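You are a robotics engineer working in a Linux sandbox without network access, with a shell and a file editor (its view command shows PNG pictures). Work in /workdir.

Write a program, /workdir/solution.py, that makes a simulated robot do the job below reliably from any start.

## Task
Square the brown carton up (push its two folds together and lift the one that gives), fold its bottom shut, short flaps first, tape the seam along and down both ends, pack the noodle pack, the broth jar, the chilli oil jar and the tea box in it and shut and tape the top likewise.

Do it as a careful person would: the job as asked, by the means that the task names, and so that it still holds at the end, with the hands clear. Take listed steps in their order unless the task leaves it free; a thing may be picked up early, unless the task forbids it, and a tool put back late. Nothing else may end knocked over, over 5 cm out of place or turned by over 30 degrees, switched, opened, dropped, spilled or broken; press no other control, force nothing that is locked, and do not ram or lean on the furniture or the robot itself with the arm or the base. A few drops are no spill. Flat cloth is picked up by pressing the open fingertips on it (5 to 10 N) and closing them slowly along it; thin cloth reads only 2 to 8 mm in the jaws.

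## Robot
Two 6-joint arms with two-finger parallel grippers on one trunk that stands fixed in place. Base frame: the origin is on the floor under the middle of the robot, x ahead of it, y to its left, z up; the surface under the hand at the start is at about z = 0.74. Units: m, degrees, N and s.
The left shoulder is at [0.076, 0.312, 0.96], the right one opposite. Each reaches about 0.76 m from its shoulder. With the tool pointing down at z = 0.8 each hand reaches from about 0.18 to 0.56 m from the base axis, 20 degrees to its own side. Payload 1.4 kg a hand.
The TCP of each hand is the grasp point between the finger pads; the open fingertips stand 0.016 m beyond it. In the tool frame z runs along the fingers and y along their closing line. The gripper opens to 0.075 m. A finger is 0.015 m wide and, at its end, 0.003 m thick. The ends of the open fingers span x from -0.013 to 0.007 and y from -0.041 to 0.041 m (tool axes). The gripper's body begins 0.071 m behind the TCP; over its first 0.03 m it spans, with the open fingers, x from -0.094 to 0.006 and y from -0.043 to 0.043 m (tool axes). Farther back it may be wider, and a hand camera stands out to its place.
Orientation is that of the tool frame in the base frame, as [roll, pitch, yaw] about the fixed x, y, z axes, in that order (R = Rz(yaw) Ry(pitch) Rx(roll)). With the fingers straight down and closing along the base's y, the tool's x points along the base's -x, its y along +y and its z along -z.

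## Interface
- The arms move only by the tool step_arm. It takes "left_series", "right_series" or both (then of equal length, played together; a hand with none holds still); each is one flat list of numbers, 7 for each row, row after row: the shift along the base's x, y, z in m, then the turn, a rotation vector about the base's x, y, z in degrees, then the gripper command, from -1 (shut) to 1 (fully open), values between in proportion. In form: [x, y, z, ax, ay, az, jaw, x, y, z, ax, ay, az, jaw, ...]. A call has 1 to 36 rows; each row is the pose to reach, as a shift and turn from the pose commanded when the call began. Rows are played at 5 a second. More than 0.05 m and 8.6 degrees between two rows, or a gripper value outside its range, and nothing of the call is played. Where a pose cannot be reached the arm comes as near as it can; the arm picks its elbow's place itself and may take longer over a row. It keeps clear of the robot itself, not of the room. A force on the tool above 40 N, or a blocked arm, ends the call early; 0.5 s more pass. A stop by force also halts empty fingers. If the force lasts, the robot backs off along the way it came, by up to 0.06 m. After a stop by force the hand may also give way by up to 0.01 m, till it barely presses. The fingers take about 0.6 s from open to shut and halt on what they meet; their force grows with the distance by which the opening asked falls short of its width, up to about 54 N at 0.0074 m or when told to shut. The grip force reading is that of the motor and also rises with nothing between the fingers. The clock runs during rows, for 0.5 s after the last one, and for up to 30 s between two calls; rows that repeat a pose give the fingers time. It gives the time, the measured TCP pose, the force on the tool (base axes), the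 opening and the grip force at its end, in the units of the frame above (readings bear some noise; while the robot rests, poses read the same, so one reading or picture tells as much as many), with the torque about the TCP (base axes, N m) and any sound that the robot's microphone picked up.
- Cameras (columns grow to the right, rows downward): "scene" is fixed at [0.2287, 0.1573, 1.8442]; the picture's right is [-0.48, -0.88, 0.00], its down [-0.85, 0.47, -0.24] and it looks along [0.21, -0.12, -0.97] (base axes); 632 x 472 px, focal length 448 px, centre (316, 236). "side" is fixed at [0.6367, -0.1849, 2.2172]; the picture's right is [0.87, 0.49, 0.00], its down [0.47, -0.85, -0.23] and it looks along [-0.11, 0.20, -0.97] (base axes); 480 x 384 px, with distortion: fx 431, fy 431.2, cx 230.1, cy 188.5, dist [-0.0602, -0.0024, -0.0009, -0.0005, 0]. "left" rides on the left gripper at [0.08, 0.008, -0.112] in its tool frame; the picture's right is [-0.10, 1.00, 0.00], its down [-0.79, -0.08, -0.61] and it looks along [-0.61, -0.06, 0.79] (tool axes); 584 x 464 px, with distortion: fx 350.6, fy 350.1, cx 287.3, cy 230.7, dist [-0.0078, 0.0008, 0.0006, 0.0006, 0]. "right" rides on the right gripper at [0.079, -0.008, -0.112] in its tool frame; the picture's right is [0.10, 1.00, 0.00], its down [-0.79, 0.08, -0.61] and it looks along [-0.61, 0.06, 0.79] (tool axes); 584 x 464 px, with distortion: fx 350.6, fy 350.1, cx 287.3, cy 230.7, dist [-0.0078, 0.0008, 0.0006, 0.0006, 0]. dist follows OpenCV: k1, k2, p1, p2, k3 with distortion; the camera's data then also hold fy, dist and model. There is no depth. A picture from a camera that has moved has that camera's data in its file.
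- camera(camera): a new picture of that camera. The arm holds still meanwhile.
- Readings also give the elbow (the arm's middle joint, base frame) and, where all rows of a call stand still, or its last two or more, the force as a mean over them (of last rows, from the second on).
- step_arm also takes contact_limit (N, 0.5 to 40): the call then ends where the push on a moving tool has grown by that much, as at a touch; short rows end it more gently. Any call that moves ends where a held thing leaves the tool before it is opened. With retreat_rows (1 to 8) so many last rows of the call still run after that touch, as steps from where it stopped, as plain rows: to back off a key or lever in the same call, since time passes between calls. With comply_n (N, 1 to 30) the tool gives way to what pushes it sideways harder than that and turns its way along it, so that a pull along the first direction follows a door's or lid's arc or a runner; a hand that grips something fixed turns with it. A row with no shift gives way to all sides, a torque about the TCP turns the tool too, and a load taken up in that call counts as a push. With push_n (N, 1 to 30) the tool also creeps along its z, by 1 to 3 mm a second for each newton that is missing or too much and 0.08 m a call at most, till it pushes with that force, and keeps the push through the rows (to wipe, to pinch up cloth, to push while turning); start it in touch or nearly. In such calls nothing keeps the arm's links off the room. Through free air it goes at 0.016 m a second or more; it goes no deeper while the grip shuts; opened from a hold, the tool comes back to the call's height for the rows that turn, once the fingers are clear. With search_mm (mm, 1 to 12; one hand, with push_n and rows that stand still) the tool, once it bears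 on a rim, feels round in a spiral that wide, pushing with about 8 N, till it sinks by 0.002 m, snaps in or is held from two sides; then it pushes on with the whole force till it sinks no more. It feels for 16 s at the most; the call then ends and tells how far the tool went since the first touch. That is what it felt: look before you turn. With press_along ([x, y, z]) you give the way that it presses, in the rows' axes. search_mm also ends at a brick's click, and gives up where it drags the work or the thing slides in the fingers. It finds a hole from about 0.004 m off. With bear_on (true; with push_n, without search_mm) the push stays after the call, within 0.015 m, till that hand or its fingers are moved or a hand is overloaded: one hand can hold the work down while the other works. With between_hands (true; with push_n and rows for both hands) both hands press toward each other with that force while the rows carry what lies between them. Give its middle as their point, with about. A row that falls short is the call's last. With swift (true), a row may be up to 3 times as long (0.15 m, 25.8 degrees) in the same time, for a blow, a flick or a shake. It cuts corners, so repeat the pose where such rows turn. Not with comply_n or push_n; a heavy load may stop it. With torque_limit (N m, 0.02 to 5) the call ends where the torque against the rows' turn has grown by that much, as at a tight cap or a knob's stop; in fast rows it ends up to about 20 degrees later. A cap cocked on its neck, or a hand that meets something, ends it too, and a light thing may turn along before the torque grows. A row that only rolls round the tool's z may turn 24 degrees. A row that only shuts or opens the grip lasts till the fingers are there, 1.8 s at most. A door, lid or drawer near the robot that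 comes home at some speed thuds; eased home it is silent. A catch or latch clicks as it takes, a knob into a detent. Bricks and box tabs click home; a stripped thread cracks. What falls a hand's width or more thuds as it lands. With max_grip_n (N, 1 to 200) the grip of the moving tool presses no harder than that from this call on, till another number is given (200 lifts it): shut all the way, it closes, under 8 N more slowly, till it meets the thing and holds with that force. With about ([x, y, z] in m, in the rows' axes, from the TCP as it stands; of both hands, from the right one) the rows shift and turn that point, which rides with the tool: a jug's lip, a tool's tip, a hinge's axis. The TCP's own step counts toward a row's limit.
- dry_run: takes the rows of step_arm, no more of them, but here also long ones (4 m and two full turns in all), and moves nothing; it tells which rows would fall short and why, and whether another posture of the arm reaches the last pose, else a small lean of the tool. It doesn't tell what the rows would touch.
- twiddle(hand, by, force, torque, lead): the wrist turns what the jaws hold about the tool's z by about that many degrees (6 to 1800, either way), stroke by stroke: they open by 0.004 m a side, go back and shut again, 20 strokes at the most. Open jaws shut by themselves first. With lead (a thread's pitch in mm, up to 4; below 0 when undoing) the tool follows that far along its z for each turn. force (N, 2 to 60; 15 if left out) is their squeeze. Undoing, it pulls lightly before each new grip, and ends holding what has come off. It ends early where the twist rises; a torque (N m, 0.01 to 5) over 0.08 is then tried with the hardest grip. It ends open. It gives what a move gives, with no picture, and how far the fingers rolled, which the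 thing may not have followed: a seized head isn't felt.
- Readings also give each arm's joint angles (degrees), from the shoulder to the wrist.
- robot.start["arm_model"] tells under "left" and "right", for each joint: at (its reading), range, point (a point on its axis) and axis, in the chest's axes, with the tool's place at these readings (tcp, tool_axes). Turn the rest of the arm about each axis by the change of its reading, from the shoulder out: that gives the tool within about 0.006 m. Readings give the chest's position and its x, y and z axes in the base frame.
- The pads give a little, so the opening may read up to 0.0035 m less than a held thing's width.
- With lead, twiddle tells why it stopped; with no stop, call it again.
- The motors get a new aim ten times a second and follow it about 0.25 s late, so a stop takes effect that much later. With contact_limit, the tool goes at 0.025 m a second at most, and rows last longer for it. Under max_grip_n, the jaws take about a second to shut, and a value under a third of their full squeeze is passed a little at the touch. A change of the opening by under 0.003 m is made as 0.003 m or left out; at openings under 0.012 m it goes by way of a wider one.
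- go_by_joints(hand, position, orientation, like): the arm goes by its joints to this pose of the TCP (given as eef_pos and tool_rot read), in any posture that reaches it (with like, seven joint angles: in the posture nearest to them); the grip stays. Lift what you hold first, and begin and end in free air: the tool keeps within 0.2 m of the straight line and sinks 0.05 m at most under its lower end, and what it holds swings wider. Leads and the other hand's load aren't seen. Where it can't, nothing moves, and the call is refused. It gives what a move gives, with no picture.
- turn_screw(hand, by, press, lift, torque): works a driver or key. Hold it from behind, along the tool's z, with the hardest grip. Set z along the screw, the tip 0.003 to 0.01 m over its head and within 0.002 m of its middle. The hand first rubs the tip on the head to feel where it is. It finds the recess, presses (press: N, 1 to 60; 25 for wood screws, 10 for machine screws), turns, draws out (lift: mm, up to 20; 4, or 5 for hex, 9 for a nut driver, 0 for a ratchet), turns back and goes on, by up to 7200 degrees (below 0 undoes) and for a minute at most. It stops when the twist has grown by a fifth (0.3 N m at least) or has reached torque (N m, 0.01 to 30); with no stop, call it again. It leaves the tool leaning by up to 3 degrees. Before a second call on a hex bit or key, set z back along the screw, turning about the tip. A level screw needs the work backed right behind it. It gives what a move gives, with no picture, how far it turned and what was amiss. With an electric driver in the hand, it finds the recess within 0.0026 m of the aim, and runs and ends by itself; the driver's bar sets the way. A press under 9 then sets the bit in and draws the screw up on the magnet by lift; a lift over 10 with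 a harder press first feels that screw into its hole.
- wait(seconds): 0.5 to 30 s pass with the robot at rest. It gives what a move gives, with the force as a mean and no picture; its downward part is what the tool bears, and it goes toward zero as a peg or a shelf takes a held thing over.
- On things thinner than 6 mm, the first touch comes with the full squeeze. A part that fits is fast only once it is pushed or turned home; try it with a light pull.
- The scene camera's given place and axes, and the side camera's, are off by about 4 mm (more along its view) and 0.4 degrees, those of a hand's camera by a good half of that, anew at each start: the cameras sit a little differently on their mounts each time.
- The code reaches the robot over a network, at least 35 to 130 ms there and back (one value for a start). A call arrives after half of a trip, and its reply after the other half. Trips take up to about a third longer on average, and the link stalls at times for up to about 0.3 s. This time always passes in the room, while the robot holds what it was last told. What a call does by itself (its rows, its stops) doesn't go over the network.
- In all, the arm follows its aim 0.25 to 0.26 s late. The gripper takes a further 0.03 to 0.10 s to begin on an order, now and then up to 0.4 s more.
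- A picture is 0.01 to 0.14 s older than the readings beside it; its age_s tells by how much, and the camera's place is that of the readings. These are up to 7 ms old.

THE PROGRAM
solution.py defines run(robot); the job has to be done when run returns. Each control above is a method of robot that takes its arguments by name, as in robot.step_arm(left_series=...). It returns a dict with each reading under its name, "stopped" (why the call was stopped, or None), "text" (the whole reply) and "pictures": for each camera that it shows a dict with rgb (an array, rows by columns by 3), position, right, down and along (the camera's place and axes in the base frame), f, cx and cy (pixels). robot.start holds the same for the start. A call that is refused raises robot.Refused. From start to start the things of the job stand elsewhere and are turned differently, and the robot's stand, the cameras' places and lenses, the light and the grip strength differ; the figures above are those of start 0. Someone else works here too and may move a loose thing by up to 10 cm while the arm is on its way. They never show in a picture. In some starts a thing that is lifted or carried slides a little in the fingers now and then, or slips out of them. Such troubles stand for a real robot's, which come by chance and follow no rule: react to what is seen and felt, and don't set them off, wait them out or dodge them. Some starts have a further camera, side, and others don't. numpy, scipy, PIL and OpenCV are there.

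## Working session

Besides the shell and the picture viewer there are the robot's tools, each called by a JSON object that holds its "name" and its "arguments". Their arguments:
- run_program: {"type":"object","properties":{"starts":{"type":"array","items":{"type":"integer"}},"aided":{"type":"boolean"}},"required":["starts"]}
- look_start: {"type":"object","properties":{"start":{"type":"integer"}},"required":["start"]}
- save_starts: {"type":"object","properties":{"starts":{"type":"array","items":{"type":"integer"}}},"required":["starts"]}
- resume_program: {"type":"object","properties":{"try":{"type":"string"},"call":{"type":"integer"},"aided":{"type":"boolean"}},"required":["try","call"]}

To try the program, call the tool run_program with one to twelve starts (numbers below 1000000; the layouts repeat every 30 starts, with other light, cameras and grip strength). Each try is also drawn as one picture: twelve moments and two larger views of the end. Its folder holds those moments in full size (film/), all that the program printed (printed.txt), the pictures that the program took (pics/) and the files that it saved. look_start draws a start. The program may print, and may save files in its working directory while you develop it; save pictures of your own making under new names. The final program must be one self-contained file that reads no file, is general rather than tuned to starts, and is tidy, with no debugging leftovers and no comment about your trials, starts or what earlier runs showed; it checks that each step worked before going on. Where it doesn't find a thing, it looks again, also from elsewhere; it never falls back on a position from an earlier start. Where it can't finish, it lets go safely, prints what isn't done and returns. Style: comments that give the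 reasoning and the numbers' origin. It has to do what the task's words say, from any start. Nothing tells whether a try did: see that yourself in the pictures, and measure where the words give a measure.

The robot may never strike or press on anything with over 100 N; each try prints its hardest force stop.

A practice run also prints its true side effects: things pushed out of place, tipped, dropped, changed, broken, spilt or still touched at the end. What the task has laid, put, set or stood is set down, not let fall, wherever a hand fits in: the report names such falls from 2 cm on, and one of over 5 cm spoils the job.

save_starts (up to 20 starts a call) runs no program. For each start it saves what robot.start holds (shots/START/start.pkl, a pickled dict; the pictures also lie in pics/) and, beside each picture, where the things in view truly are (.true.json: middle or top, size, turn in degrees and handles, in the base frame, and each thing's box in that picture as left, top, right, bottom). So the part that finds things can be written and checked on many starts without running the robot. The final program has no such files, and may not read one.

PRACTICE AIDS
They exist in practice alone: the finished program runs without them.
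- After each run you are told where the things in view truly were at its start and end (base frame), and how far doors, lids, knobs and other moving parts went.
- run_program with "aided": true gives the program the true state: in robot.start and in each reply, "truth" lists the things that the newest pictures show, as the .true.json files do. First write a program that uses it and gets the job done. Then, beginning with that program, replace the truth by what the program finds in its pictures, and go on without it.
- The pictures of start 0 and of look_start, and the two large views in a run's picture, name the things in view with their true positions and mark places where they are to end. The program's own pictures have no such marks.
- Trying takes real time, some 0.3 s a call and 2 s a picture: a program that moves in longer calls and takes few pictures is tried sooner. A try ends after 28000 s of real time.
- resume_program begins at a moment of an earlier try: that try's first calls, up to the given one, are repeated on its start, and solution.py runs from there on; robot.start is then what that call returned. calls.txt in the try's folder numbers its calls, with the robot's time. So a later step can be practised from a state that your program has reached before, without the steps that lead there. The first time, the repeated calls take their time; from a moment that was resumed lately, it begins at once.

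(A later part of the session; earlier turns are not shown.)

{"name": "run_program", "arguments": {"starts": [268,248,249,250,251,252,254,256,257,258]}}

```text
start 268: the program ran to its end; ended at 1312 s after 707 calls; force stops 0; side effects: none; picture: runs/111_start268/film.png
truly, at the start (base frame, m): noodle pack middle [0.497, 0.446, 0.761], turned 63.0 degrees; brown carton inside top [0.484, 0.146, 0.813], turned 165.0 degrees; broth jar middle [0.688, -0.145, 0.773], turned -163.0 degrees; chilli oil jar middle [0.721, -0.06, 0.769], turned 75.0 degrees; tea box middle [0.615, 0.413, 0.77], turned -171.0 degrees; red tape gun middle [0.529, -0.328, 0.769], turned 28.0 degrees; brown carton right bottom flap middle [0.321, 0.23, 0.744], turned to -0.0 degrees (shut 90.0, open 0.0); brown carton back bottom flap middle [0.361, 0.223, 0.751], turned to 0.0 degrees (shut 90.0, open 0.0)
truly, at the end (base frame, m): brown carton middle [0.523, 0.025, 0.787], turned -30.0 degrees; red tape gun middle [0.529, -0.319, 0.769], turned 30.0 degrees; brown carton back wall middle [0.445, -0.096, 0.787], turned to 87.5 degrees (shut 90.0, open 0.0); brown carton back top flap middle [0.463, -0.065, 0.833], turned to 90.3 degrees (shut 90.0, open 0.0); brown carton right top flap middle [0.551, -0.072, 0.829], turned to 90.0 degrees (shut 90.0, open 0.0); brown carton left top flap middle [0.418, 0.002, 0.829], turned to 90.0 degrees (shut 90.0, open 0.0)
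truly, parts that move: brown carton right bottom flap turns from 90 (shut) to 0 (open) degrees: -0 at the start, -0 to 162.9 on the way, 89.7 at the end; brown carton back bottom flap turns from 90 (shut) to 0 (open) degrees: 0 at the start, -16.7 to 90.9 on the way, 90 at the end; brown carton back wall turns from 90 (shut) to 0 (open) degrees: 178 at the start, 45 to 178 on the way, 87.5 at the end; brown carton front bottom flap turns from 90 (shut) to 0 (open) degrees: 0 at the start, 0 to 90.6 on the way, 90 at the end; brown carton left bottom flap turns from 90 (shut) to 0 (open) degrees: 0 at the start, 0 to 162.2 on the way, 89.7 at the end; brown carton back top flap turns from 90 (shut) to 0 (open) degrees: 0 at the start, -1.5 to 90.3 on the way, 90.3 at the end; brown carton left wall turns from 90 (shut) to 0 (open) degrees: 2 at the start, 2 to 135 on the way, 92.5 at the end; brown carton front top flap turns from 90 (shut) to 0 (open) degrees: 0 at the start, 0 to 90.5 on the way, 90.3 at the end

start 248: the program ran to its end; ended at 1185 s after 620 calls; force stops 0; side effects: none; picture: runs/111_start248/film.png
truly, at the start (base frame, m): brown carton middle [0.464, -0.006, 0.742], turned -108.0 degrees; noodle pack middle [0.472, 0.235, 0.761], turned 154.0 degrees; brown carton inside top [0.426, 0.006, 0.813], turned -108.0 degrees; broth jar middle [0.714, -0.299, 0.773], turned 90.0 degrees; chilli oil jar middle [0.319, -0.308, 0.769], turned 107.0 degrees; tea box middle [0.641, 0.062, 0.77], turned -159.0 degrees; brown carton right bottom flap middle [0.334, -0.153, 0.744], turned to -0.0 degrees (shut 90.0, open 0.0); brown carton right wall middle [0.408, -0.177, 0.744], turned to 2.0 degrees (shut 90.0, open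 0.0); brown carton back bottom flap middle [0.343, -0.114, 0.751], turned to 0.0 degrees (shut 90.0, open 0.0); brown carton back wall middle [0.421, -0.139, 0.751], turned to 178.0 degrees (shut 90.0, open 0.0); brown carton back top flap middle [0.498, -0.164, 0.751], turned to 0.0 degrees (shut 90.0, open 0.0); brown carton left bottom flap middle [0.403, 0.056, 0.748], turned to 0.0 degrees (shut 90.0, open 0.0); brown carton front bottom flap middle [0.387, 0.019, 0.742], turned to 0.0 degrees (shut 90.0, open 0.0); brown carton front top flap middle [0.541, -0.031, 0.742], turned to 0.0 degrees (shut 90.0, open 0.0); brown carton left wall middle [0.476, 0.032, 0.748], turned to 2.0 degrees (shut 90.0, open 0.0); brown carton left top flap middle [0.55, 0.008, 0.748], turned to 0.0 degrees (shut 90.0, open 0.0)
truly, at the end (base frame, m): brown carton middle [0.516, 0.022, 0.787], turned -30.0 degrees; brown carton back wall middle [0.44, -0.1, 0.787], turned to 87.9 degrees (shut 90.0, open 0.0); brown carton back top flap middle [0.458, -0.069, 0.833], turned to 90.3 degrees (shut 90.0, open 0.0); brown carton right top flap middle [0.545, -0.076, 0.829], turned to 90.0 degrees (shut 90.0, open 0.0)
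truly, parts that move: brown carton right bottom flap turns from 90 (shut) to 0 (open) degrees: -0 at the start, -0 to 164.2 on the way, 89.7 at the end; brown carton right wall turns from 90 (shut) to 0 (open) degrees: 2 at the start, 2 to 135 on the way, 92.1 at the end; brown carton back bottom flap turns from 90 (shut) to 0 (open) degrees: 0 at the start, -16.4 to 91 on the way, 90 at the end; brown carton back wall turns from 90 (shut) to 0 (open) degrees: 178 at the start, 45 to 178 on the way, 87.9 at the end; brown carton back top flap turns from 90 (shut) to 0 (open) degrees: 0 at the start, -1.5 to 90.3 on the way, 90.3 at the end; brown carton left bottom flap turns from 90 (shut) to 0 (open) degrees: 0 at the start, 0 to 163 on the way, 89.7 at the end; brown carton front bottom flap turns from 90 (shut) to 0 (open) degrees: 0 at the start, 0 to 90.7 on the way, 90 at the end; brown carton front top flap turns from 90 (shut) to 0 (open) degrees: 0 at the start, 0 to 90.4 on the way, 90.3 at the end

start 249: the program ran to its end; ended at 1285 s after 684 calls; force stops 0; side effects: none; picture: runs/111_start249/film.png
truly, at the start (base frame, m): brown carton middle [0.517, 0.063, 0.742], turned -114.0 degrees; noodle pack middle [0.414, 0.301, 0.761], turned -66.0 degrees; brown carton inside top [0.481, 0.079, 0.813], turned -114.0 degrees; broth jar middle [0.43, -0.247, 0.773], turned 56.0 degrees; chilli oil jar middle [0.649, -0.144, 0.769], turned 29.0 degrees; tea box middle [0.57, 0.25, 0.77], turned -1.0 degrees; brown carton right bottom flap middle [0.372, -0.07, 0.744], turned to -0.0 degrees (shut 90.0, open 0.0); brown carton back bottom flap middle [0.385, -0.031, 0.751], turned to 0.0 degrees (shut 90.0, open 0.0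); brown carton right wall middle [0.443, -0.102, 0.744], turned to 2.0 degrees (shut 90.0, open 0.0); brown carton back wall middle [0.46, -0.065, 0.751], turned to 178.0 degrees (shut 90.0, open 0.0); brown carton back top flap middle [0.534, -0.098, 0.751], turned to 0.0 degrees (shut 90.0, open 0.0); brown carton front bottom flap middle [0.443, 0.096, 0.742], turned to 0.0 degrees (shut 90.0, open 0.0); brown carton left bottom flap middle [0.463, 0.131, 0.748], turned to 0.0 degrees (shut 90.0, open 0.0); brown carton left wall middle [0.534, 0.099, 0.748], turned to 2.0 degrees (shut 90.0, open 0.0); brown carton front top flap middle [0.591, 0.029, 0.742], turned to 0.0 degrees (shut 90.0, open 0.0); brown carton left top flap middle [0.604, 0.067, 0.748], turned to 0.0 degrees (shut 90.0, open 0.0)
truly, at the end (base frame, m): brown carton middle [0.516, 0.027, 0.787], turned -30.0 degrees; brown carton back wall middle [0.439, -0.095, 0.787], turned to 88.4 degrees (shut 90.0, open 0.0); brown carton back top flap middle [0.457, -0.064, 0.833], turned to 90.3 degrees (shut 90.0, open 0.0); brown carton left wall middle [0.381, 0.022, 0.787], turned to 91.6 degrees (shut 90.0, open 0.0); brown carton right top flap middle [0.544, -0.072, 0.829], turned to 90.0 degrees (shut 90.0, open 0.0); brown carton left top flap middle [0.411, 0.003, 0.829], turned to 90.0 degrees (shut 90.0, open 0.0)
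truly, parts that move: brown carton right bottom flap turns from 90 (shut) to 0 (open) degrees: -0 at the start, -0 to 164.5 on the way, 89.7 at the end; brown carton back bottom flap turns from 90 (shut) to 0 (open) degrees: 0 at the start, -14.8 to 90.9 on the way, 90 at the end; brown carton right wall turns from 90 (shut) to 0 (open) degrees: 2 at the start, 2 to 94.7 on the way, 91.6 at the end; brown carton back wall turns from 90 (shut) to 0 (open) degrees: 178 at the start, 45 to 178 on the way, 88.4 at the end; brown carton back top flap turns from 90 (shut) to 0 (open) degrees: 0 at the start, -1.2 to 90.3 on the way, 90.3 at the end; brown carton front bottom flap turns from 90 (shut) to 0 (open) degrees: 0 at the start, -0.1 to 90.7 on the way, 90 at the end; brown carton left bottom flap turns from 90 (shut) to 0 (open) degrees: 0 at the start, 0 to 162.6 on the way, 89.7 at the end; brown carton left wall turns from 90 (shut) to 0 (open) degrees: 2 at the start, 2 to 135 on the way, 91.6 at the end

start 250: the program ran to its end; ended at 1335 s after 720 calls; force stops 0; side effects: none; picture: runs/111_start250/film.png
truly, at the start (base frame, m): brown carton middle [0.45, 0.213, 0.742], turned -106.0 degrees; noodle pack middle [0.611, 0.363, 0.761], turned 163.0 degrees; brown carton inside top [0.412, 0.224, 0.813], turned -106.0 degrees; broth jar middle [0.642, -0.124, 0.773], turned -130.0 degrees; chilli oil jar middle [0.508, -0.127, 0.769], turned -75.0 degrees; tea box middle [0.655, 0.204, 0.77], turned -46.0 degrees; brown carton left bottom flap middle [0.386, 0.272, 0.748], turned to 0.0 degrees (shut 90.0, open 0.0); brown carton front bottom flap middle [0.372, 0.235, 0.742], turned to 0.0 degrees (shut 90.0, open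 0.0); red tape gun middle [0.436, -0.303, 0.769], turned -19.0 degrees; brown carton left wall middle [0.461, 0.251, 0.748], turned to 2.0 degrees (shut 90.0, open 0.0); brown carton back bottom flap middle [0.334, 0.1, 0.751], turned to 0.0 degrees (shut 90.0, open 0.0); brown carton back wall middle [0.412, 0.078, 0.751], turned to 178.0 degrees (shut 90.0, open 0.0); brown carton left top flap middle [0.535, 0.23, 0.748], turned to 0.0 degrees (shut 90.0, open 0.0); brown carton front top flap middle [0.528, 0.191, 0.742], turned to 0.0 degrees (shut 90.0, open 0.0); brown carton back top flap middle [0.49, 0.056, 0.751], turned to 0.0 degrees (shut 90.0, open 0.0); brown carton right top flap middle [0.476, 0.019, 0.744], turned to -0.0 degrees (shut 90.0, open 0.0)
truly, at the end (base frame, m): brown carton middle [0.516, 0.025, 0.787], turned -31.0 degrees; red tape gun middle [0.436, -0.301, 0.769], turned -19.0 degrees; brown carton back wall middle [0.447, -0.101, 0.787], turned to 92.7 degrees (shut 90.0, open 0.0); brown carton back top flap middle [0.466, -0.07, 0.833], turned to 90.3 degrees (shut 90.0, open 0.0); brown carton right top flap middle [0.546, -0.078, 0.829], turned to 90.0 degrees (shut 90.0, open 0.0)
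truly, parts that move: brown carton left bottom flap turns from 90 (shut) to 0 (open) degrees: 0 at the start, 0 to 162.9 on the way, 89.7 at the end; brown carton front bottom flap turns from 90 (shut) to 0 (open) degrees: 0 at the start, 0 to 90.9 on the way, 90 at the end; brown carton left wall turns from 90 (shut) to 0 (open) degrees: 2 at the start, 2 to 135 on the way, 87.3 at the end; brown carton back bottom flap turns from 90 (shut) to 0 (open) degrees: 0 at the start, -16.7 to 90.9 on the way, 90 at the end; brown carton back wall turns from 90 (shut) to 0 (open) degrees: 178 at the start, 45 to 178 on the way, 92.7 at the end; brown carton left top flap turns from 90 (shut) to 0 (open) degrees: 0 at the start, 0 to 106.8 on the way, 90 at the end; brown carton front top flap turns from 90 (shut) to 0 (open) degrees: 0 at the start, -0.8 to 90.4 on the way, 90.3 at the end; brown carton back top flap turns from 90 (shut) to 0 (open) degrees: 0 at the start, -2.2 to 90.3 on the way, 90.3 at the end

start 251: the program ran to its end; ended at 1225 s after 657 calls; force stops 0; side effects: none; picture: runs/111_start251/film.png
truly, at the start (base frame, m): brown carton middle [0.463, -0.052, 0.742], turned 165.0 degrees; noodle pack middle [0.508, 0.181, 0.761], turned -151.0 degrees; brown carton inside top [0.473, -0.014, 0.813], turned 165.0 degrees; broth jar middle [0.702, -0.092, 0.773], turned -52.0 degrees; chilli oil jar middle [0.469, -0.247, 0.769], turned -166.0 degrees; tea box middle [0.565, 0.315, 0.77], turned 55.0 degrees; brown carton back top flap middle [0.307, -0.095, 0.751], turned to 0.0 degrees (shut 90.0, open 0.0); brown carton right top flap middle [0.269, -0.081, 0.744], turned to -0.0 degrees (shut 90.0, open 0.0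); brown carton back wall middle [0.328, -0.017, 0.751], turned to 178.0 degrees (shut 90.0, open 0.0); brown carton front top flap middle [0.442, -0.131, 0.742], turned to 0.0 degrees (shut 90.0, open 0.0); brown carton left top flap middle [0.482, -0.137, 0.748], turned to 0.0 degrees (shut 90.0, open 0.0); brown carton back bottom flap middle [0.348, 0.062, 0.751], turned to 0.0 degrees (shut 90.0, open 0.0); brown carton left wall middle [0.502, -0.062, 0.748], turned to 2.0 degrees (shut 90.0, open 0.0); brown carton front bottom flap middle [0.484, 0.026, 0.742], turned to 0.0 degrees (shut 90.0, open 0.0); brown carton left bottom flap middle [0.521, 0.012, 0.748], turned to 0.0 degrees (shut 90.0, open 0.0); red tape gun middle [0.517, -0.434, 0.769], turned 19.0 degrees
truly, at the end (base frame, m): brown carton middle [0.517, 0.018, 0.787], turned -32.0 degrees; red tape gun middle [0.532, -0.428, 0.769], turned 19.0 degrees; brown carton back wall middle [0.436, -0.101, 0.787], turned to 87.5 degrees (shut 90.0, open 0.0); brown carton back top flap middle [0.455, -0.071, 0.833], turned to 90.3 degrees (shut 90.0, open 0.0); brown carton right top flap middle [0.542, -0.08, 0.829], turned to 90.0 degrees (shut 90.0, open 0.0); brown carton left top flap middle [0.411, -0.003, 0.829], turned to 90.0 degrees (shut 90.0, open 0.0)
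truly, parts that move: brown carton back top flap turns from 90 (shut) to 0 (open) degrees: 0 at the start, -1.5 to 90.3 on the way, 90.3 at the end; brown carton right top flap turns from 90 (shut) to 0 (open) degrees: -0 at the start, -0.9 to 105.2 on the way, 90 at the end; brown carton back wall turns from 90 (shut) to 0 (open) degrees: 178 at the start, 45 to 178 on the way, 87.5 at the end; brown carton front top flap turns from 90 (shut) to 0 (open) degrees: 0 at the start, -1 to 90.4 on the way, 90.3 at the end; brown carton left top flap turns from 90 (shut) to 0 (open) degrees: 0 at the start, 0 to 105.8 on the way, 90 at the end; brown carton back bottom flap turns from 90 (shut) to 0 (open) degrees: 0 at the start, -16.8 to 90.9 on the way, 90 at the end; brown carton left wall turns from 90 (shut) to 0 (open) degrees: 2 at the start, 2 to 135 on the way, 92.5 at the end; brown carton front bottom flap turns from 90 (shut) to 0 (open) degrees: 0 at the start, -1.2 to 90.6 on the way, 90 at the end

start 252: the program ran to its end; ended at 1316 s after 697 calls; force stops 0; side effects: none; picture: runs/111_start252/film.png
truly, at the start (base frame, m): brown carton middle [0.356, -0.106, 0.742], turned -86.0 degrees; noodle pack middle [0.476, 0.274, 0.761], turned 170.0 degrees; brown carton inside top [0.317, -0.109, 0.813], turned -86.0 degrees; broth jar middle [0.598, 0.008, 0.773], turned 108.0 degrees; chilli oil jar middle [0.69, -0.345, 0.769], turned 19.0 degrees; tea box middle [0.688, 0.245, 0.77], turned -68.0 degrees; brown carton back wall middle [0.367, -0.245, 0.751], turned to 178.0 degrees (shut 90.0, open 0.0); brown carton back bottom flap middle [0.286, -0.251, 0.751], turned to 0.0 degrees (shut 90.0, open 0.0);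 brown carton back top flap middle [0.448, -0.239, 0.751], turned to 0.0 degrees (shut 90.0, open 0.0); brown carton front bottom flap middle [0.275, -0.112, 0.742], turned to 0.0 degrees (shut 90.0, open 0.0); brown carton left wall middle [0.353, -0.066, 0.748], turned to 2.0 degrees (shut 90.0, open 0.0); brown carton left bottom flap middle [0.276, -0.072, 0.748], turned to 0.0 degrees (shut 90.0, open 0.0); brown carton front top flap middle [0.437, -0.1, 0.742], turned to 0.0 degrees (shut 90.0, open 0.0); brown carton left top flap middle [0.43, -0.06, 0.748], turned to 0.0 degrees (shut 90.0, open 0.0); red tape gun middle [0.435, -0.458, 0.769], turned 5.0 degrees
truly, at the end (base frame, m): brown carton middle [0.53, 0.019, 0.787], turned -32.0 degrees; red tape gun middle [0.434, -0.454, 0.769], turned 6.0 degrees; brown carton back wall middle [0.451, -0.101, 0.787], turned to 88.3 degrees (shut 90.0, open 0.0); brown carton back top flap middle [0.47, -0.07, 0.833], turned to 90.3 degrees (shut 90.0, open 0.0)
truly, parts that move: brown carton back wall turns from 90 (shut) to 0 (open) degrees: 178 at the start, 45 to 178 on the way, 88.3 at the end; brown carton back bottom flap turns from 90 (shut) to 0 (open) degrees: 0 at the start, -13.6 to 90.9 on the way, 90 at the end; brown carton back top flap turns from 90 (shut) to 0 (open) degrees: 0 at the start, -1.5 to 90.3 on the way, 90.3 at the end; brown carton front bottom flap turns from 90 (shut) to 0 (open) degrees: 0 at the start, -0.6 to 90.7 on the way, 90 at the end; brown carton left wall turns from 90 (shut) to 0 (open) degrees: 2 at the start, 2 to 135 on the way, 91.7 at the end; brown carton left bottom flap turns from 90 (shut) to 0 (open) degrees: 0 at the start, 0 to 163.4 on the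 way, 89.7 at the end; brown carton front top flap turns from 90 (shut) to 0 (open) degrees: 0 at the start, -0.1 to 90.3 on the way, 90.3 at the end; brown carton left top flap turns from 90 (shut) to 0 (open) degrees: 0 at the start, 0 to 105.8 on the way, 90 at the end

start 254: the program ran to its end; ended at 1258 s after 659 calls; force stops 0; side effects: none; picture: runs/111_start254/film.png
truly, at the start (base frame, m): noodle pack middle [0.52, 0.389, 0.761], turned -94.0 degrees; brown carton inside top [0.544, 0.147, 0.813], turned 155.0 degrees; broth jar middle [0.472, -0.12, 0.773], turned 109.0 degrees; chilli oil jar middle [0.657, -0.098, 0.769], turned -44.0 degrees; tea box middle [0.62, 0.395, 0.77], turned 103.0 degrees; brown carton right bottom flap middle [0.396, 0.256, 0.744], turned to -0.0 degrees (shut 90.0, open 0.0); brown carton right wall middle [0.363, 0.186, 0.744], turned to 2.0 degrees (shut 90.0, open 0.0); brown carton back bottom flap middle [0.434, 0.243, 0.751], turned to 0.0 degrees (shut 90.0, open 0.0); brown carton back wall middle [0.4, 0.169, 0.751], turned to 178.0 degrees (shut 90.0, open 0.0); brown carton right top flap middle [0.331, 0.115, 0.744], turned to -0.0 degrees (shut 90.0, open 0.0); brown carton back top flap middle [0.366, 0.095, 0.751], turned to 0.0 degrees (shut 90.0, open 0.0); brown carton front bottom flap middle [0.561, 0.185, 0.742], turned to 0.0 degrees (shut 90.0, open 0.0); brown carton front top flap middle [0.493, 0.037, 0.742], turned to 0.0 degrees (shut 90.0, open 0.0); brown carton left bottom flap middle [0.596, 0.165, 0.748], turned to 0.0 degrees (shut 90.0, open 0.0); brown carton left wall middle [0.564, 0.094, 0.748], turned to 2.0 degrees (shut 90.0, open 0.0);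 brown carton left top flap middle [0.532, 0.024, 0.748], turned to 0.0 degrees (shut 90.0, open 0.0)
truly, at the end (base frame, m): brown carton middle [0.517, 0.016, 0.787], turned -31.0 degrees; brown carton back wall middle [0.437, -0.104, 0.787], turned to 87.5 degrees (shut 90.0, open 0.0); brown carton back top flap middle [0.455, -0.073, 0.833], turned to 90.3 degrees (shut 90.0, open 0.0); brown carton right top flap middle [0.543, -0.082, 0.829], turned to 90.0 degrees (shut 90.0, open 0.0)
truly, parts that move: brown carton right bottom flap turns from 90 (shut) to 0 (open) degrees: -0 at the start, -0.1 to 162.6 on the way, 89.7 at the end; brown carton right wall turns from 90 (shut) to 0 (open) degrees: 2 at the start, 2 to 135 on the way, 92.5 at the end; brown carton back bottom flap turns from 90 (shut) to 0 (open) degrees: 0 at the start, -15.8 to 90.9 on the way, 90 at the end; brown carton back wall turns from 90 (shut) to 0 (open) degrees: 178 at the start, 45 to 178 on the way, 87.5 at the end; brown carton right top flap turns from 90 (shut) to 0 (open) degrees: -0 at the start, -0.2 to 104.8 on the way, 90 at the end; brown carton back top flap turns from 90 (shut) to 0 (open) degrees: 0 at the start, -1.1 to 90.3 on the way, 90.3 at the end; brown carton front bottom flap turns from 90 (shut) to 0 (open) degrees: 0 at the start, 0 to 90.6 on the way, 90 at the end; brown carton front top flap turns from 90 (shut) to 0 (open) degrees: 0 at the start, 0 to 90.4 on the way, 90.3 at the end

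start 256: the program ran to its end; ended at 1321 s after 675 calls; force stops 1, the hardest at 42 N; side effects: none; picture: runs/111_start256/film.png
truly, at the start (base frame, m): noodle pack middle [0.331, 0.332, 0.761], turned 160.0 degrees; brown carton inside top [0.473, -0.009, 0.813], turned 150.0 degrees; broth jar middle [0.442, -0.238, 0.773], turned 91.0 degrees; chilli oil jar middle [0.523, -0.239, 0.769], turned -40.0 degrees; tea box middle [0.636, 0.339, 0.77], turned -116.0 degrees; brown carton right bottom flap middle [0.337, 0.115, 0.744], turned to -0.0 degrees (shut 90.0, open 0.0); brown carton back bottom flap middle [0.374, 0.098, 0.751], turned to 0.0 degrees (shut 90.0, open 0.0); brown carton right wall middle [0.298, 0.049, 0.744], turned to 2.0 degrees (shut 90.0, open 0.0); brown carton back wall middle [0.332, 0.028, 0.751], turned to 178.0 degrees (shut 90.0, open 0.0); brown carton back top flap middle [0.291, -0.042, 0.751], turned to 0.0 degrees (shut 90.0, open 0.0); brown carton front bottom flap middle [0.494, 0.027, 0.742], turned to 0.0 degrees (shut 90.0, open 0.0); brown carton left bottom flap middle [0.527, 0.004, 0.748], turned to 0.0 degrees (shut 90.0, open 0.0); brown carton left wall middle [0.488, -0.063, 0.748], turned to 2.0 degrees (shut 90.0, open 0.0); brown carton front top flap middle [0.412, -0.113, 0.742], turned to 0.0 degrees (shut 90.0, open 0.0); brown carton left top flap middle [0.448, -0.13, 0.748], turned to 0.0 degrees (shut 90.0, open 0.0); red tape gun middle [0.579, -0.395, 0.769], turned 12.0 degrees
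truly, at the end (base frame, m): brown carton middle [0.517, 0.021, 0.787], turned -31.0 degrees; brown carton back wall middle [0.44, -0.1, 0.787], turned to 88.2 degrees (shut 90.0, open 0.0); red tape gun middle [0.584, -0.389, 0.769], turned 13.0 degrees; brown carton back top flap middle [0.458, -0.069, 0.833], turned to 90.3 degrees (shut 90.0, open 0.0); brown carton right top flap middle [0.545, -0.077, 0.829], turned to 90.0 degrees (shut 90.0, open 0.0)
truly, parts that move: brown carton right bottom flap turns from 90 (shut) to 0 (open) degrees: -0 at the start, -0.1 to 162 on the way, 89.7 at the end; brown carton back bottom flap turns from 90 (shut) to 0 (open) degrees: 0 at the start, -14.6 to 90.9 on the way, 90 at the end; brown carton right wall turns from 90 (shut) to 0 (open) degrees: 2 at the start, 2 to 94.2 on the way, 91.8 at the end; brown carton back wall turns from 90 (shut) to 0 (open) degrees: 178 at the start, 45 to 178 on the way, 88.2 at the end; brown carton back top flap turns from 90 (shut) to 0 (open) degrees: 0 at the start, -0.3 to 90.3 on the way, 90.3 at the end; brown carton front bottom flap turns from 90 (shut) to 0 (open) degrees: 0 at the start, 0 to 90.7 on the way, 90 at the end; brown carton left bottom flap turns from 90 (shut) to 0 (open) degrees: 0 at the start, 0 to 162.2 on the way, 90 at the end; brown carton left wall turns from 90 (shut) to 0 (open) degrees: 2 at the start, 2 to 135 on the way, 91.8 at the end

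start 257: the program ran to its end; ended at 1527 s after 843 calls; force stops 0; side effects: none; picture: runs/111_start257/film.png
truly, at the start (base frame, m): noodle pack middle [0.467, 0.242, 0.761], turned -165.0 degrees; brown carton inside top [0.538, -0.014, 0.813], turned 160.0 degrees; broth jar middle [0.464, -0.204, 0.773], turned -81.0 degrees; chilli oil jar middle [0.611, -0.28, 0.769], turned 31.0 degrees; tea box middle [0.581, 0.191, 0.77], turned 126.0 degrees; red tape gun middle [0.575, -0.472, 0.769], turned 30.0 degrees; brown carton right bottom flap middle [0.382, 0.084, 0.744], turned to -0.0 degrees (shut 90.0, open 0.0)
truly, at the end (base frame, m): brown carton middle [0.382, 0.001, 0.787], turned -69.0 degrees; noodle pack middle [0.342, 0.004, 0.767], turned 109.0 degrees; brown carton inside top [0.315, -0.025, 0.748], turned -69.0 degrees; broth jar middle [0.344, -0.104, 0.78], turned 156.0 degrees; chilli oil jar middle [0.287, -0.056, 0.772], turned -108.0 degrees; tea box middle [0.27, -0.006, 0.776], turned -67.0 degrees; red tape gun middle [0.44, -0.454, 0.769], turned 21.0 degrees; brown carton right top flap middle [0.343, -0.096, 0.834], turned to 82.3 degrees (shut 90.0, open 0.0); brown carton right wall middle [0.355, -0.129, 0.787], turned to 90.2 degrees (shut 90.0, open 0.0); brown carton back top flap middle [0.251, -0.049, 0.869], turned to 6.1 degrees (shut 90.0, open 0.0); brown carton left wall middle [0.274, 0.079, 0.787], turned to 90.2 degrees (shut 90.0, open 0.0); brown carton left top flap middle [0.287, 0.047, 0.835], turned to 80.5 degrees (shut 90.0, open 0.0); brown carton right bottom flap middle [0.343, -0.096, 0.745], turned to 89.7 degrees (shut 90.0, open 0.0); brown carton back wall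 middle [0.248, -0.05, 0.787], turned to 89.8 degrees (shut 90.0, open 0.0); brown carton front top flap middle [0.37, -0.004, 0.866], turned to 20.4 degrees (shut 90.0, open 0.0)
truly, parts that move: brown carton right bottom flap turns from 90 (shut) to 0 (open) degrees: -0 at the start, -0.1 to 162.4 on the way, 89.7 at the end; brown carton back top flap turns from 90 (shut) to 0 (open) degrees: 0 at the start, 0 to 21.6 on the way, 6.1 at the end; brown carton right top flap turns from 90 (shut) to 0 (open) degrees: -0 at the start, -1 to 105.3 on the way, 82.3 at the end; brown carton front top flap turns from 90 (shut) to 0 (open) degrees: 0 at the start, -1.4 to 50.9 on the way, 20.4 at the end; brown carton back bottom flap turns from 90 (shut) to 0 (open) degrees: 0 at the start, -15.3 to 91 on the way, 90 at the end; brown carton left top flap turns from 90 (shut) to 0 (open) degrees: 0 at the start, 0 to 106 on the way, 80.5 at the end; brown carton back wall turns from 90 (shut) to 0 (open) degrees: 178 at the start, 45 to 178 on the way, 89.8 at the end; brown carton front bottom flap turns from 90 (shut) to 0 (open) degrees: 0 at the start, -0.1 to 90.9 on the way, 90 at the end
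Stopped, because the long flaps do not stay folded. Not done: fold the long top flaps; tape the top; put the tape gun back

start 258: the program ran to its end; ended at 1183 s after 638 calls; force stops 0; side effects: none; picture: runs/111_start258/film.png
truly, at the start (base frame, m): brown carton middle [0.46, 0.141, 0.742], turned -88.0 degrees; noodle pack middle [0.333, 0.312, 0.761], turned 81.0 degrees; brown carton inside top [0.421, 0.139, 0.813], turned -88.0 degrees; broth jar middle [0.671, -0.142, 0.773], turned 14.0 degrees; chilli oil jar middle [0.466, -0.176, 0.769], turned 106.0 degrees; tea box middle [0.527, 0.438, 0.77], turned -81.0 degrees; brown carton left bottom flap middle [0.381, 0.178, 0.748], turned to 0.0 degrees (shut 90.0, open 0.0); brown carton front bottom flap middle [0.379, 0.138, 0.742], turned to 0.0 degrees (shut 90.0, open 0.0); brown carton left wall middle [0.459, 0.181, 0.748], turned to 2.0 degrees (shut 90.0, open 0.0); red tape gun middle [0.548, -0.378, 0.769], turned -9.0 degrees; brown carton back bottom flap middle [0.385, -0.002, 0.751], turned to 0.0 degrees (shut 90.0, open 0.0); brown carton right bottom flap middle [0.391, -0.042, 0.744], turned to -0.0 degrees (shut 90.0, open 0.0); brown carton back wall middle [0.466, 0.001, 0.751], turned to 178.0 degrees (shut 90.0, open 0.0); brown carton left top flap middle [0.536, 0.184, 0.748], turned to 0.0 degrees (shut 90.0, open 0.0); brown carton front top flap middle [0.542, 0.144, 0.742], turned to 0.0 degrees (shut 90.0, open 0.0); brown carton right wall middle [0.468, -0.039, 0.744], turned to 2.0 degrees (shut 90.0, open 0.0)
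truly, at the end (base frame, m): brown carton middle [0.519, 0.027, 0.787], turned -30.0 degrees; red tape gun middle [0.552, -0.374, 0.769], turned -8.0 degrees; brown carton back wall middle [0.442, -0.095, 0.787], turned to 87.8 degrees (shut 90.0, open 0.0); brown carton back top flap middle [0.46, -0.064, 0.833], turned to 90.3 degrees (shut 90.0, open 0.0)
truly, parts that move: brown carton left bottom flap turns from 90 (shut) to 0 (open) degrees: 0 at the start, 0 to 162.9 on the way, 89.9 at the end; brown carton front bottom flap turns from 90 (shut) to 0 (open) degrees: 0 at the start, 0 to 90.6 on the way, 90 at the end; brown carton left wall turns from 90 (shut) to 0 (open) degrees: 2 at the start, 2 to 135 on the way, 92.2 at the end; brown carton back bottom flap turns from 90 (shut) to 0 (open) degrees: 0 at the start, -17.2 to 90.9 on the way, 90 at the end; brown carton right bottom flap turns from 90 (shut) to 0 (open) degrees: -0 at the start, -0.1 to 163.1 on the way, 89.7 at the end; brown carton back wall turns from 90 (shut) to 0 (open) degrees: 178 at the start, 45 to 178 on the way, 87.8 at the end; brown carton left top flap turns from 90 (shut) to 0 (open) degrees: 0 at the start, 0 to 105.7 on the way, 90 at the end; brown carton front top flap turns from 90 (shut) to 0 (open) degrees: 0 at the start, 0 to 90.4 on the way, 90.3 at the end
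```

```bash
cd /workdir; cmp solution.py old/final_111.py && cmp solution.py runs/111_start258/solution.py && echo same; python3 dev/ends.py 111; for d in runs/111_start*; do echo "$d: $(cat $d/printed.txt)"; done; grep -v -E " s (step_arm|camera|wait)$" runs/111_start256/calls.txt | head
```

```text
same
runs/111_start248: 
runs/111_start249: 
runs/111_start250: 
runs/111_start251: 
runs/111_start252: 
runs/111_start254: 
runs/111_start256: 
runs/111_start257: Stopped, because the long flaps do not stay folded. Not done: fold the long top flaps; tape the top; put the tape gun back
runs/111_start258: 
runs/111_start268: 
```

View /workdir/dev/img/ends_111.png

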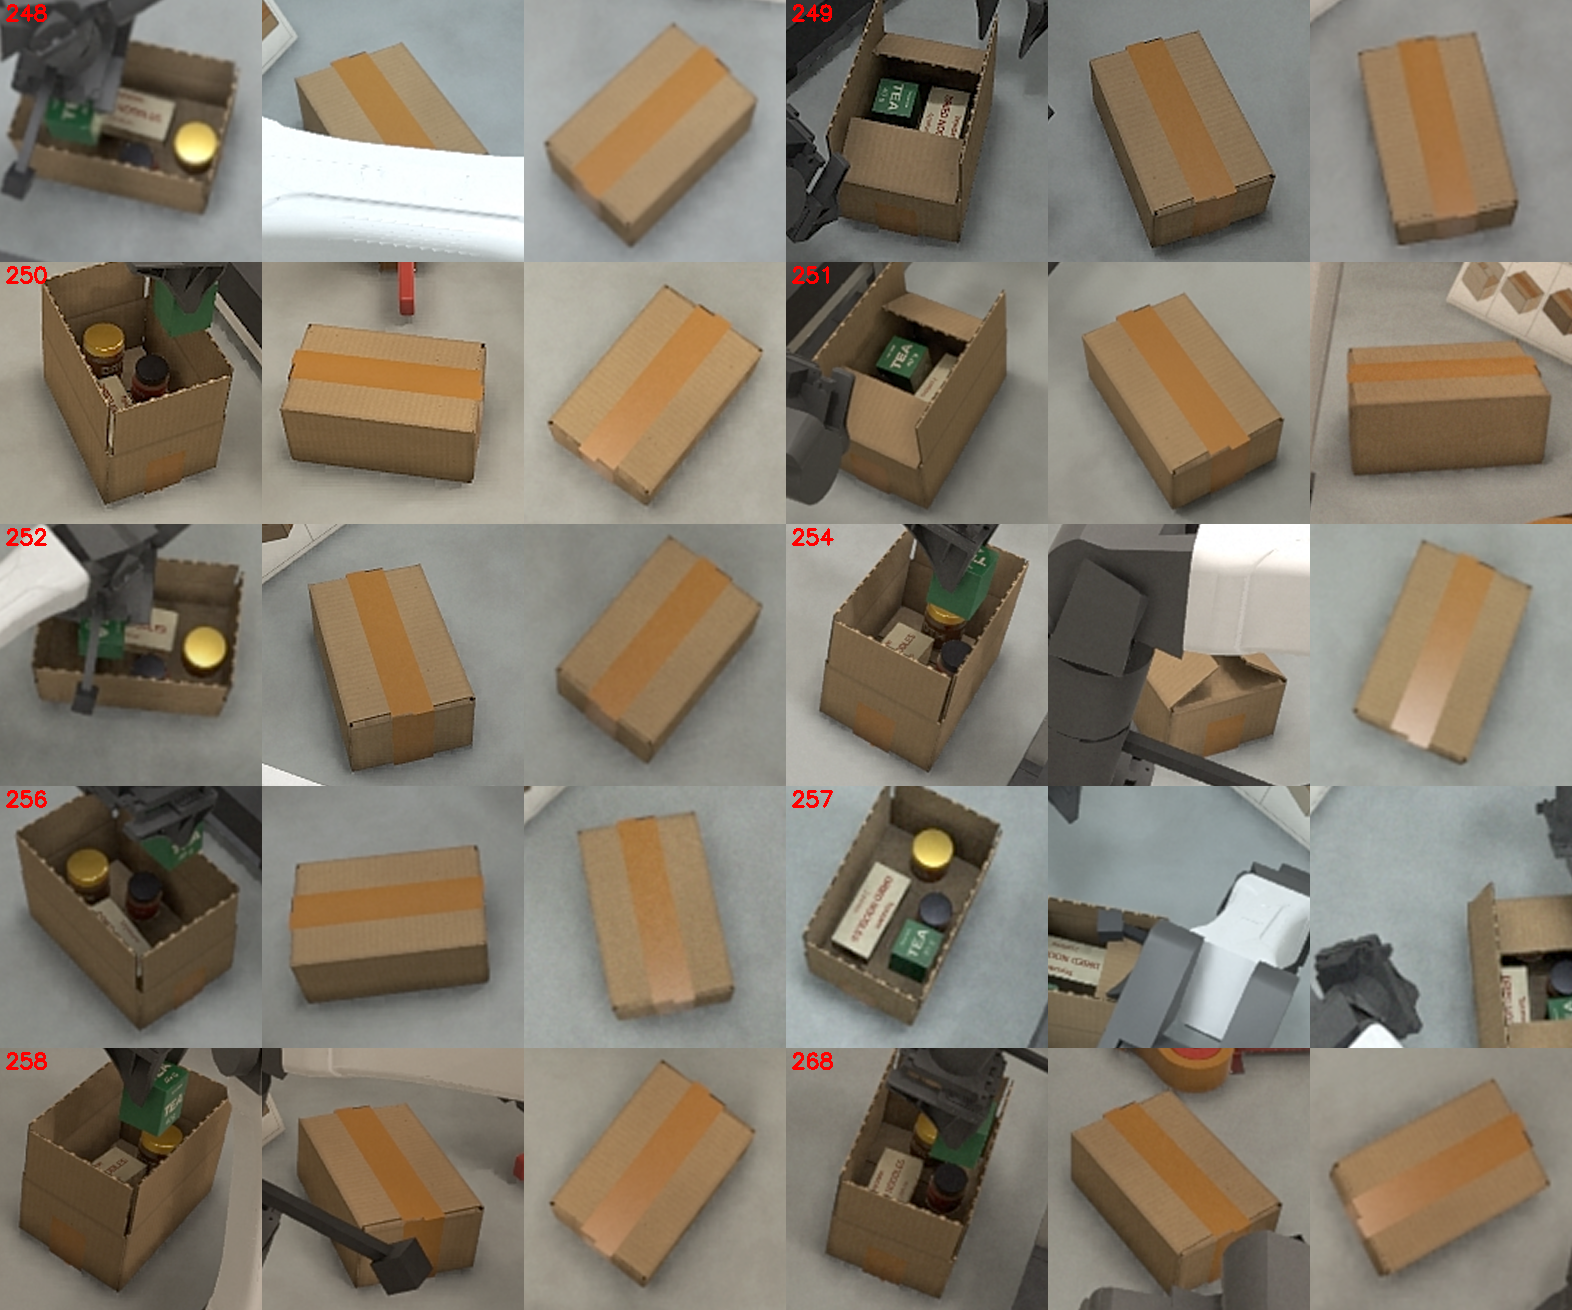

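View /workdir/runs/111_start257/film.png

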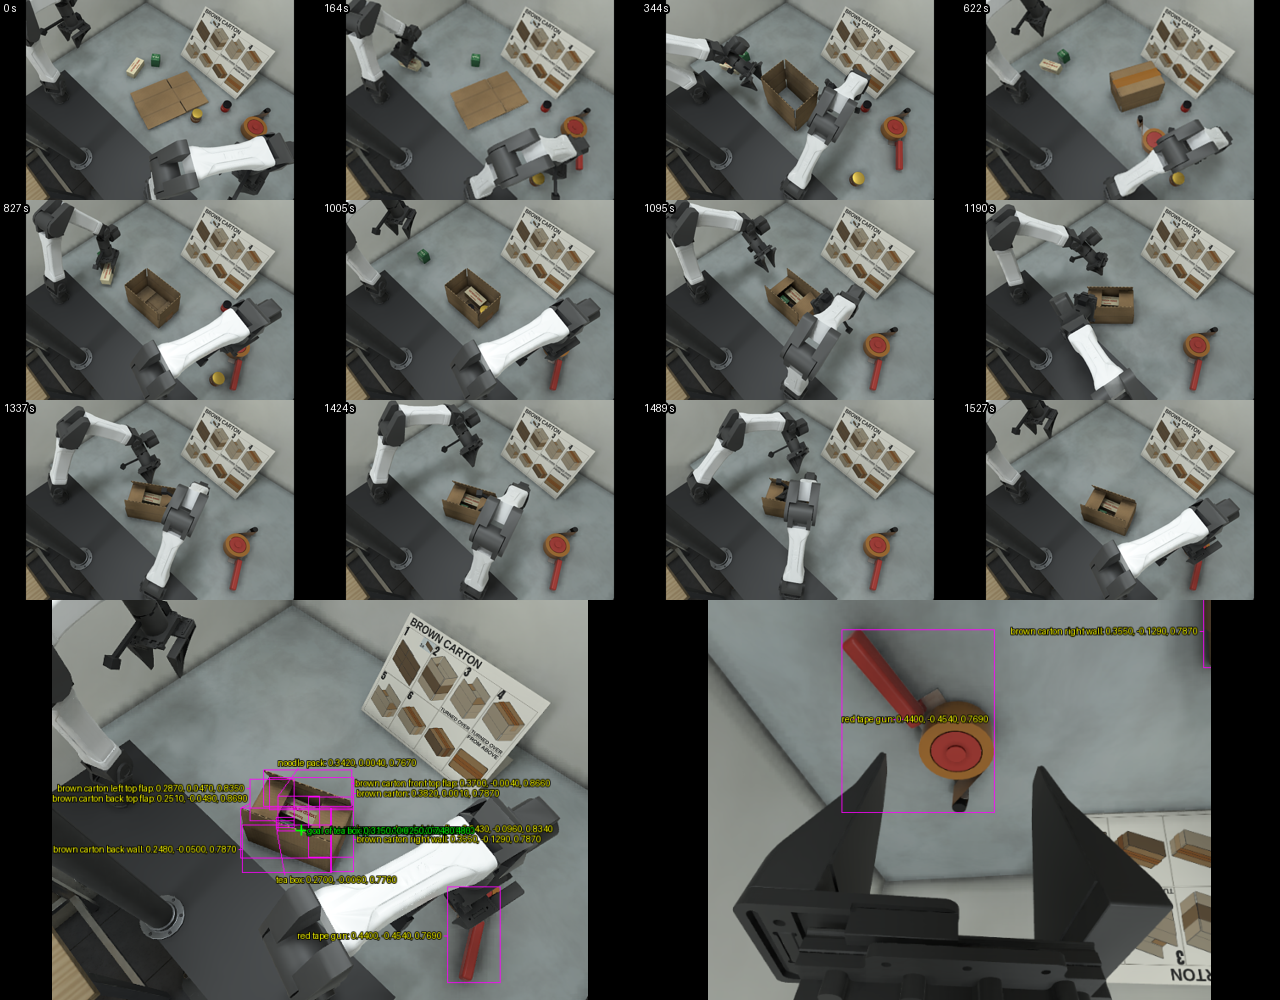

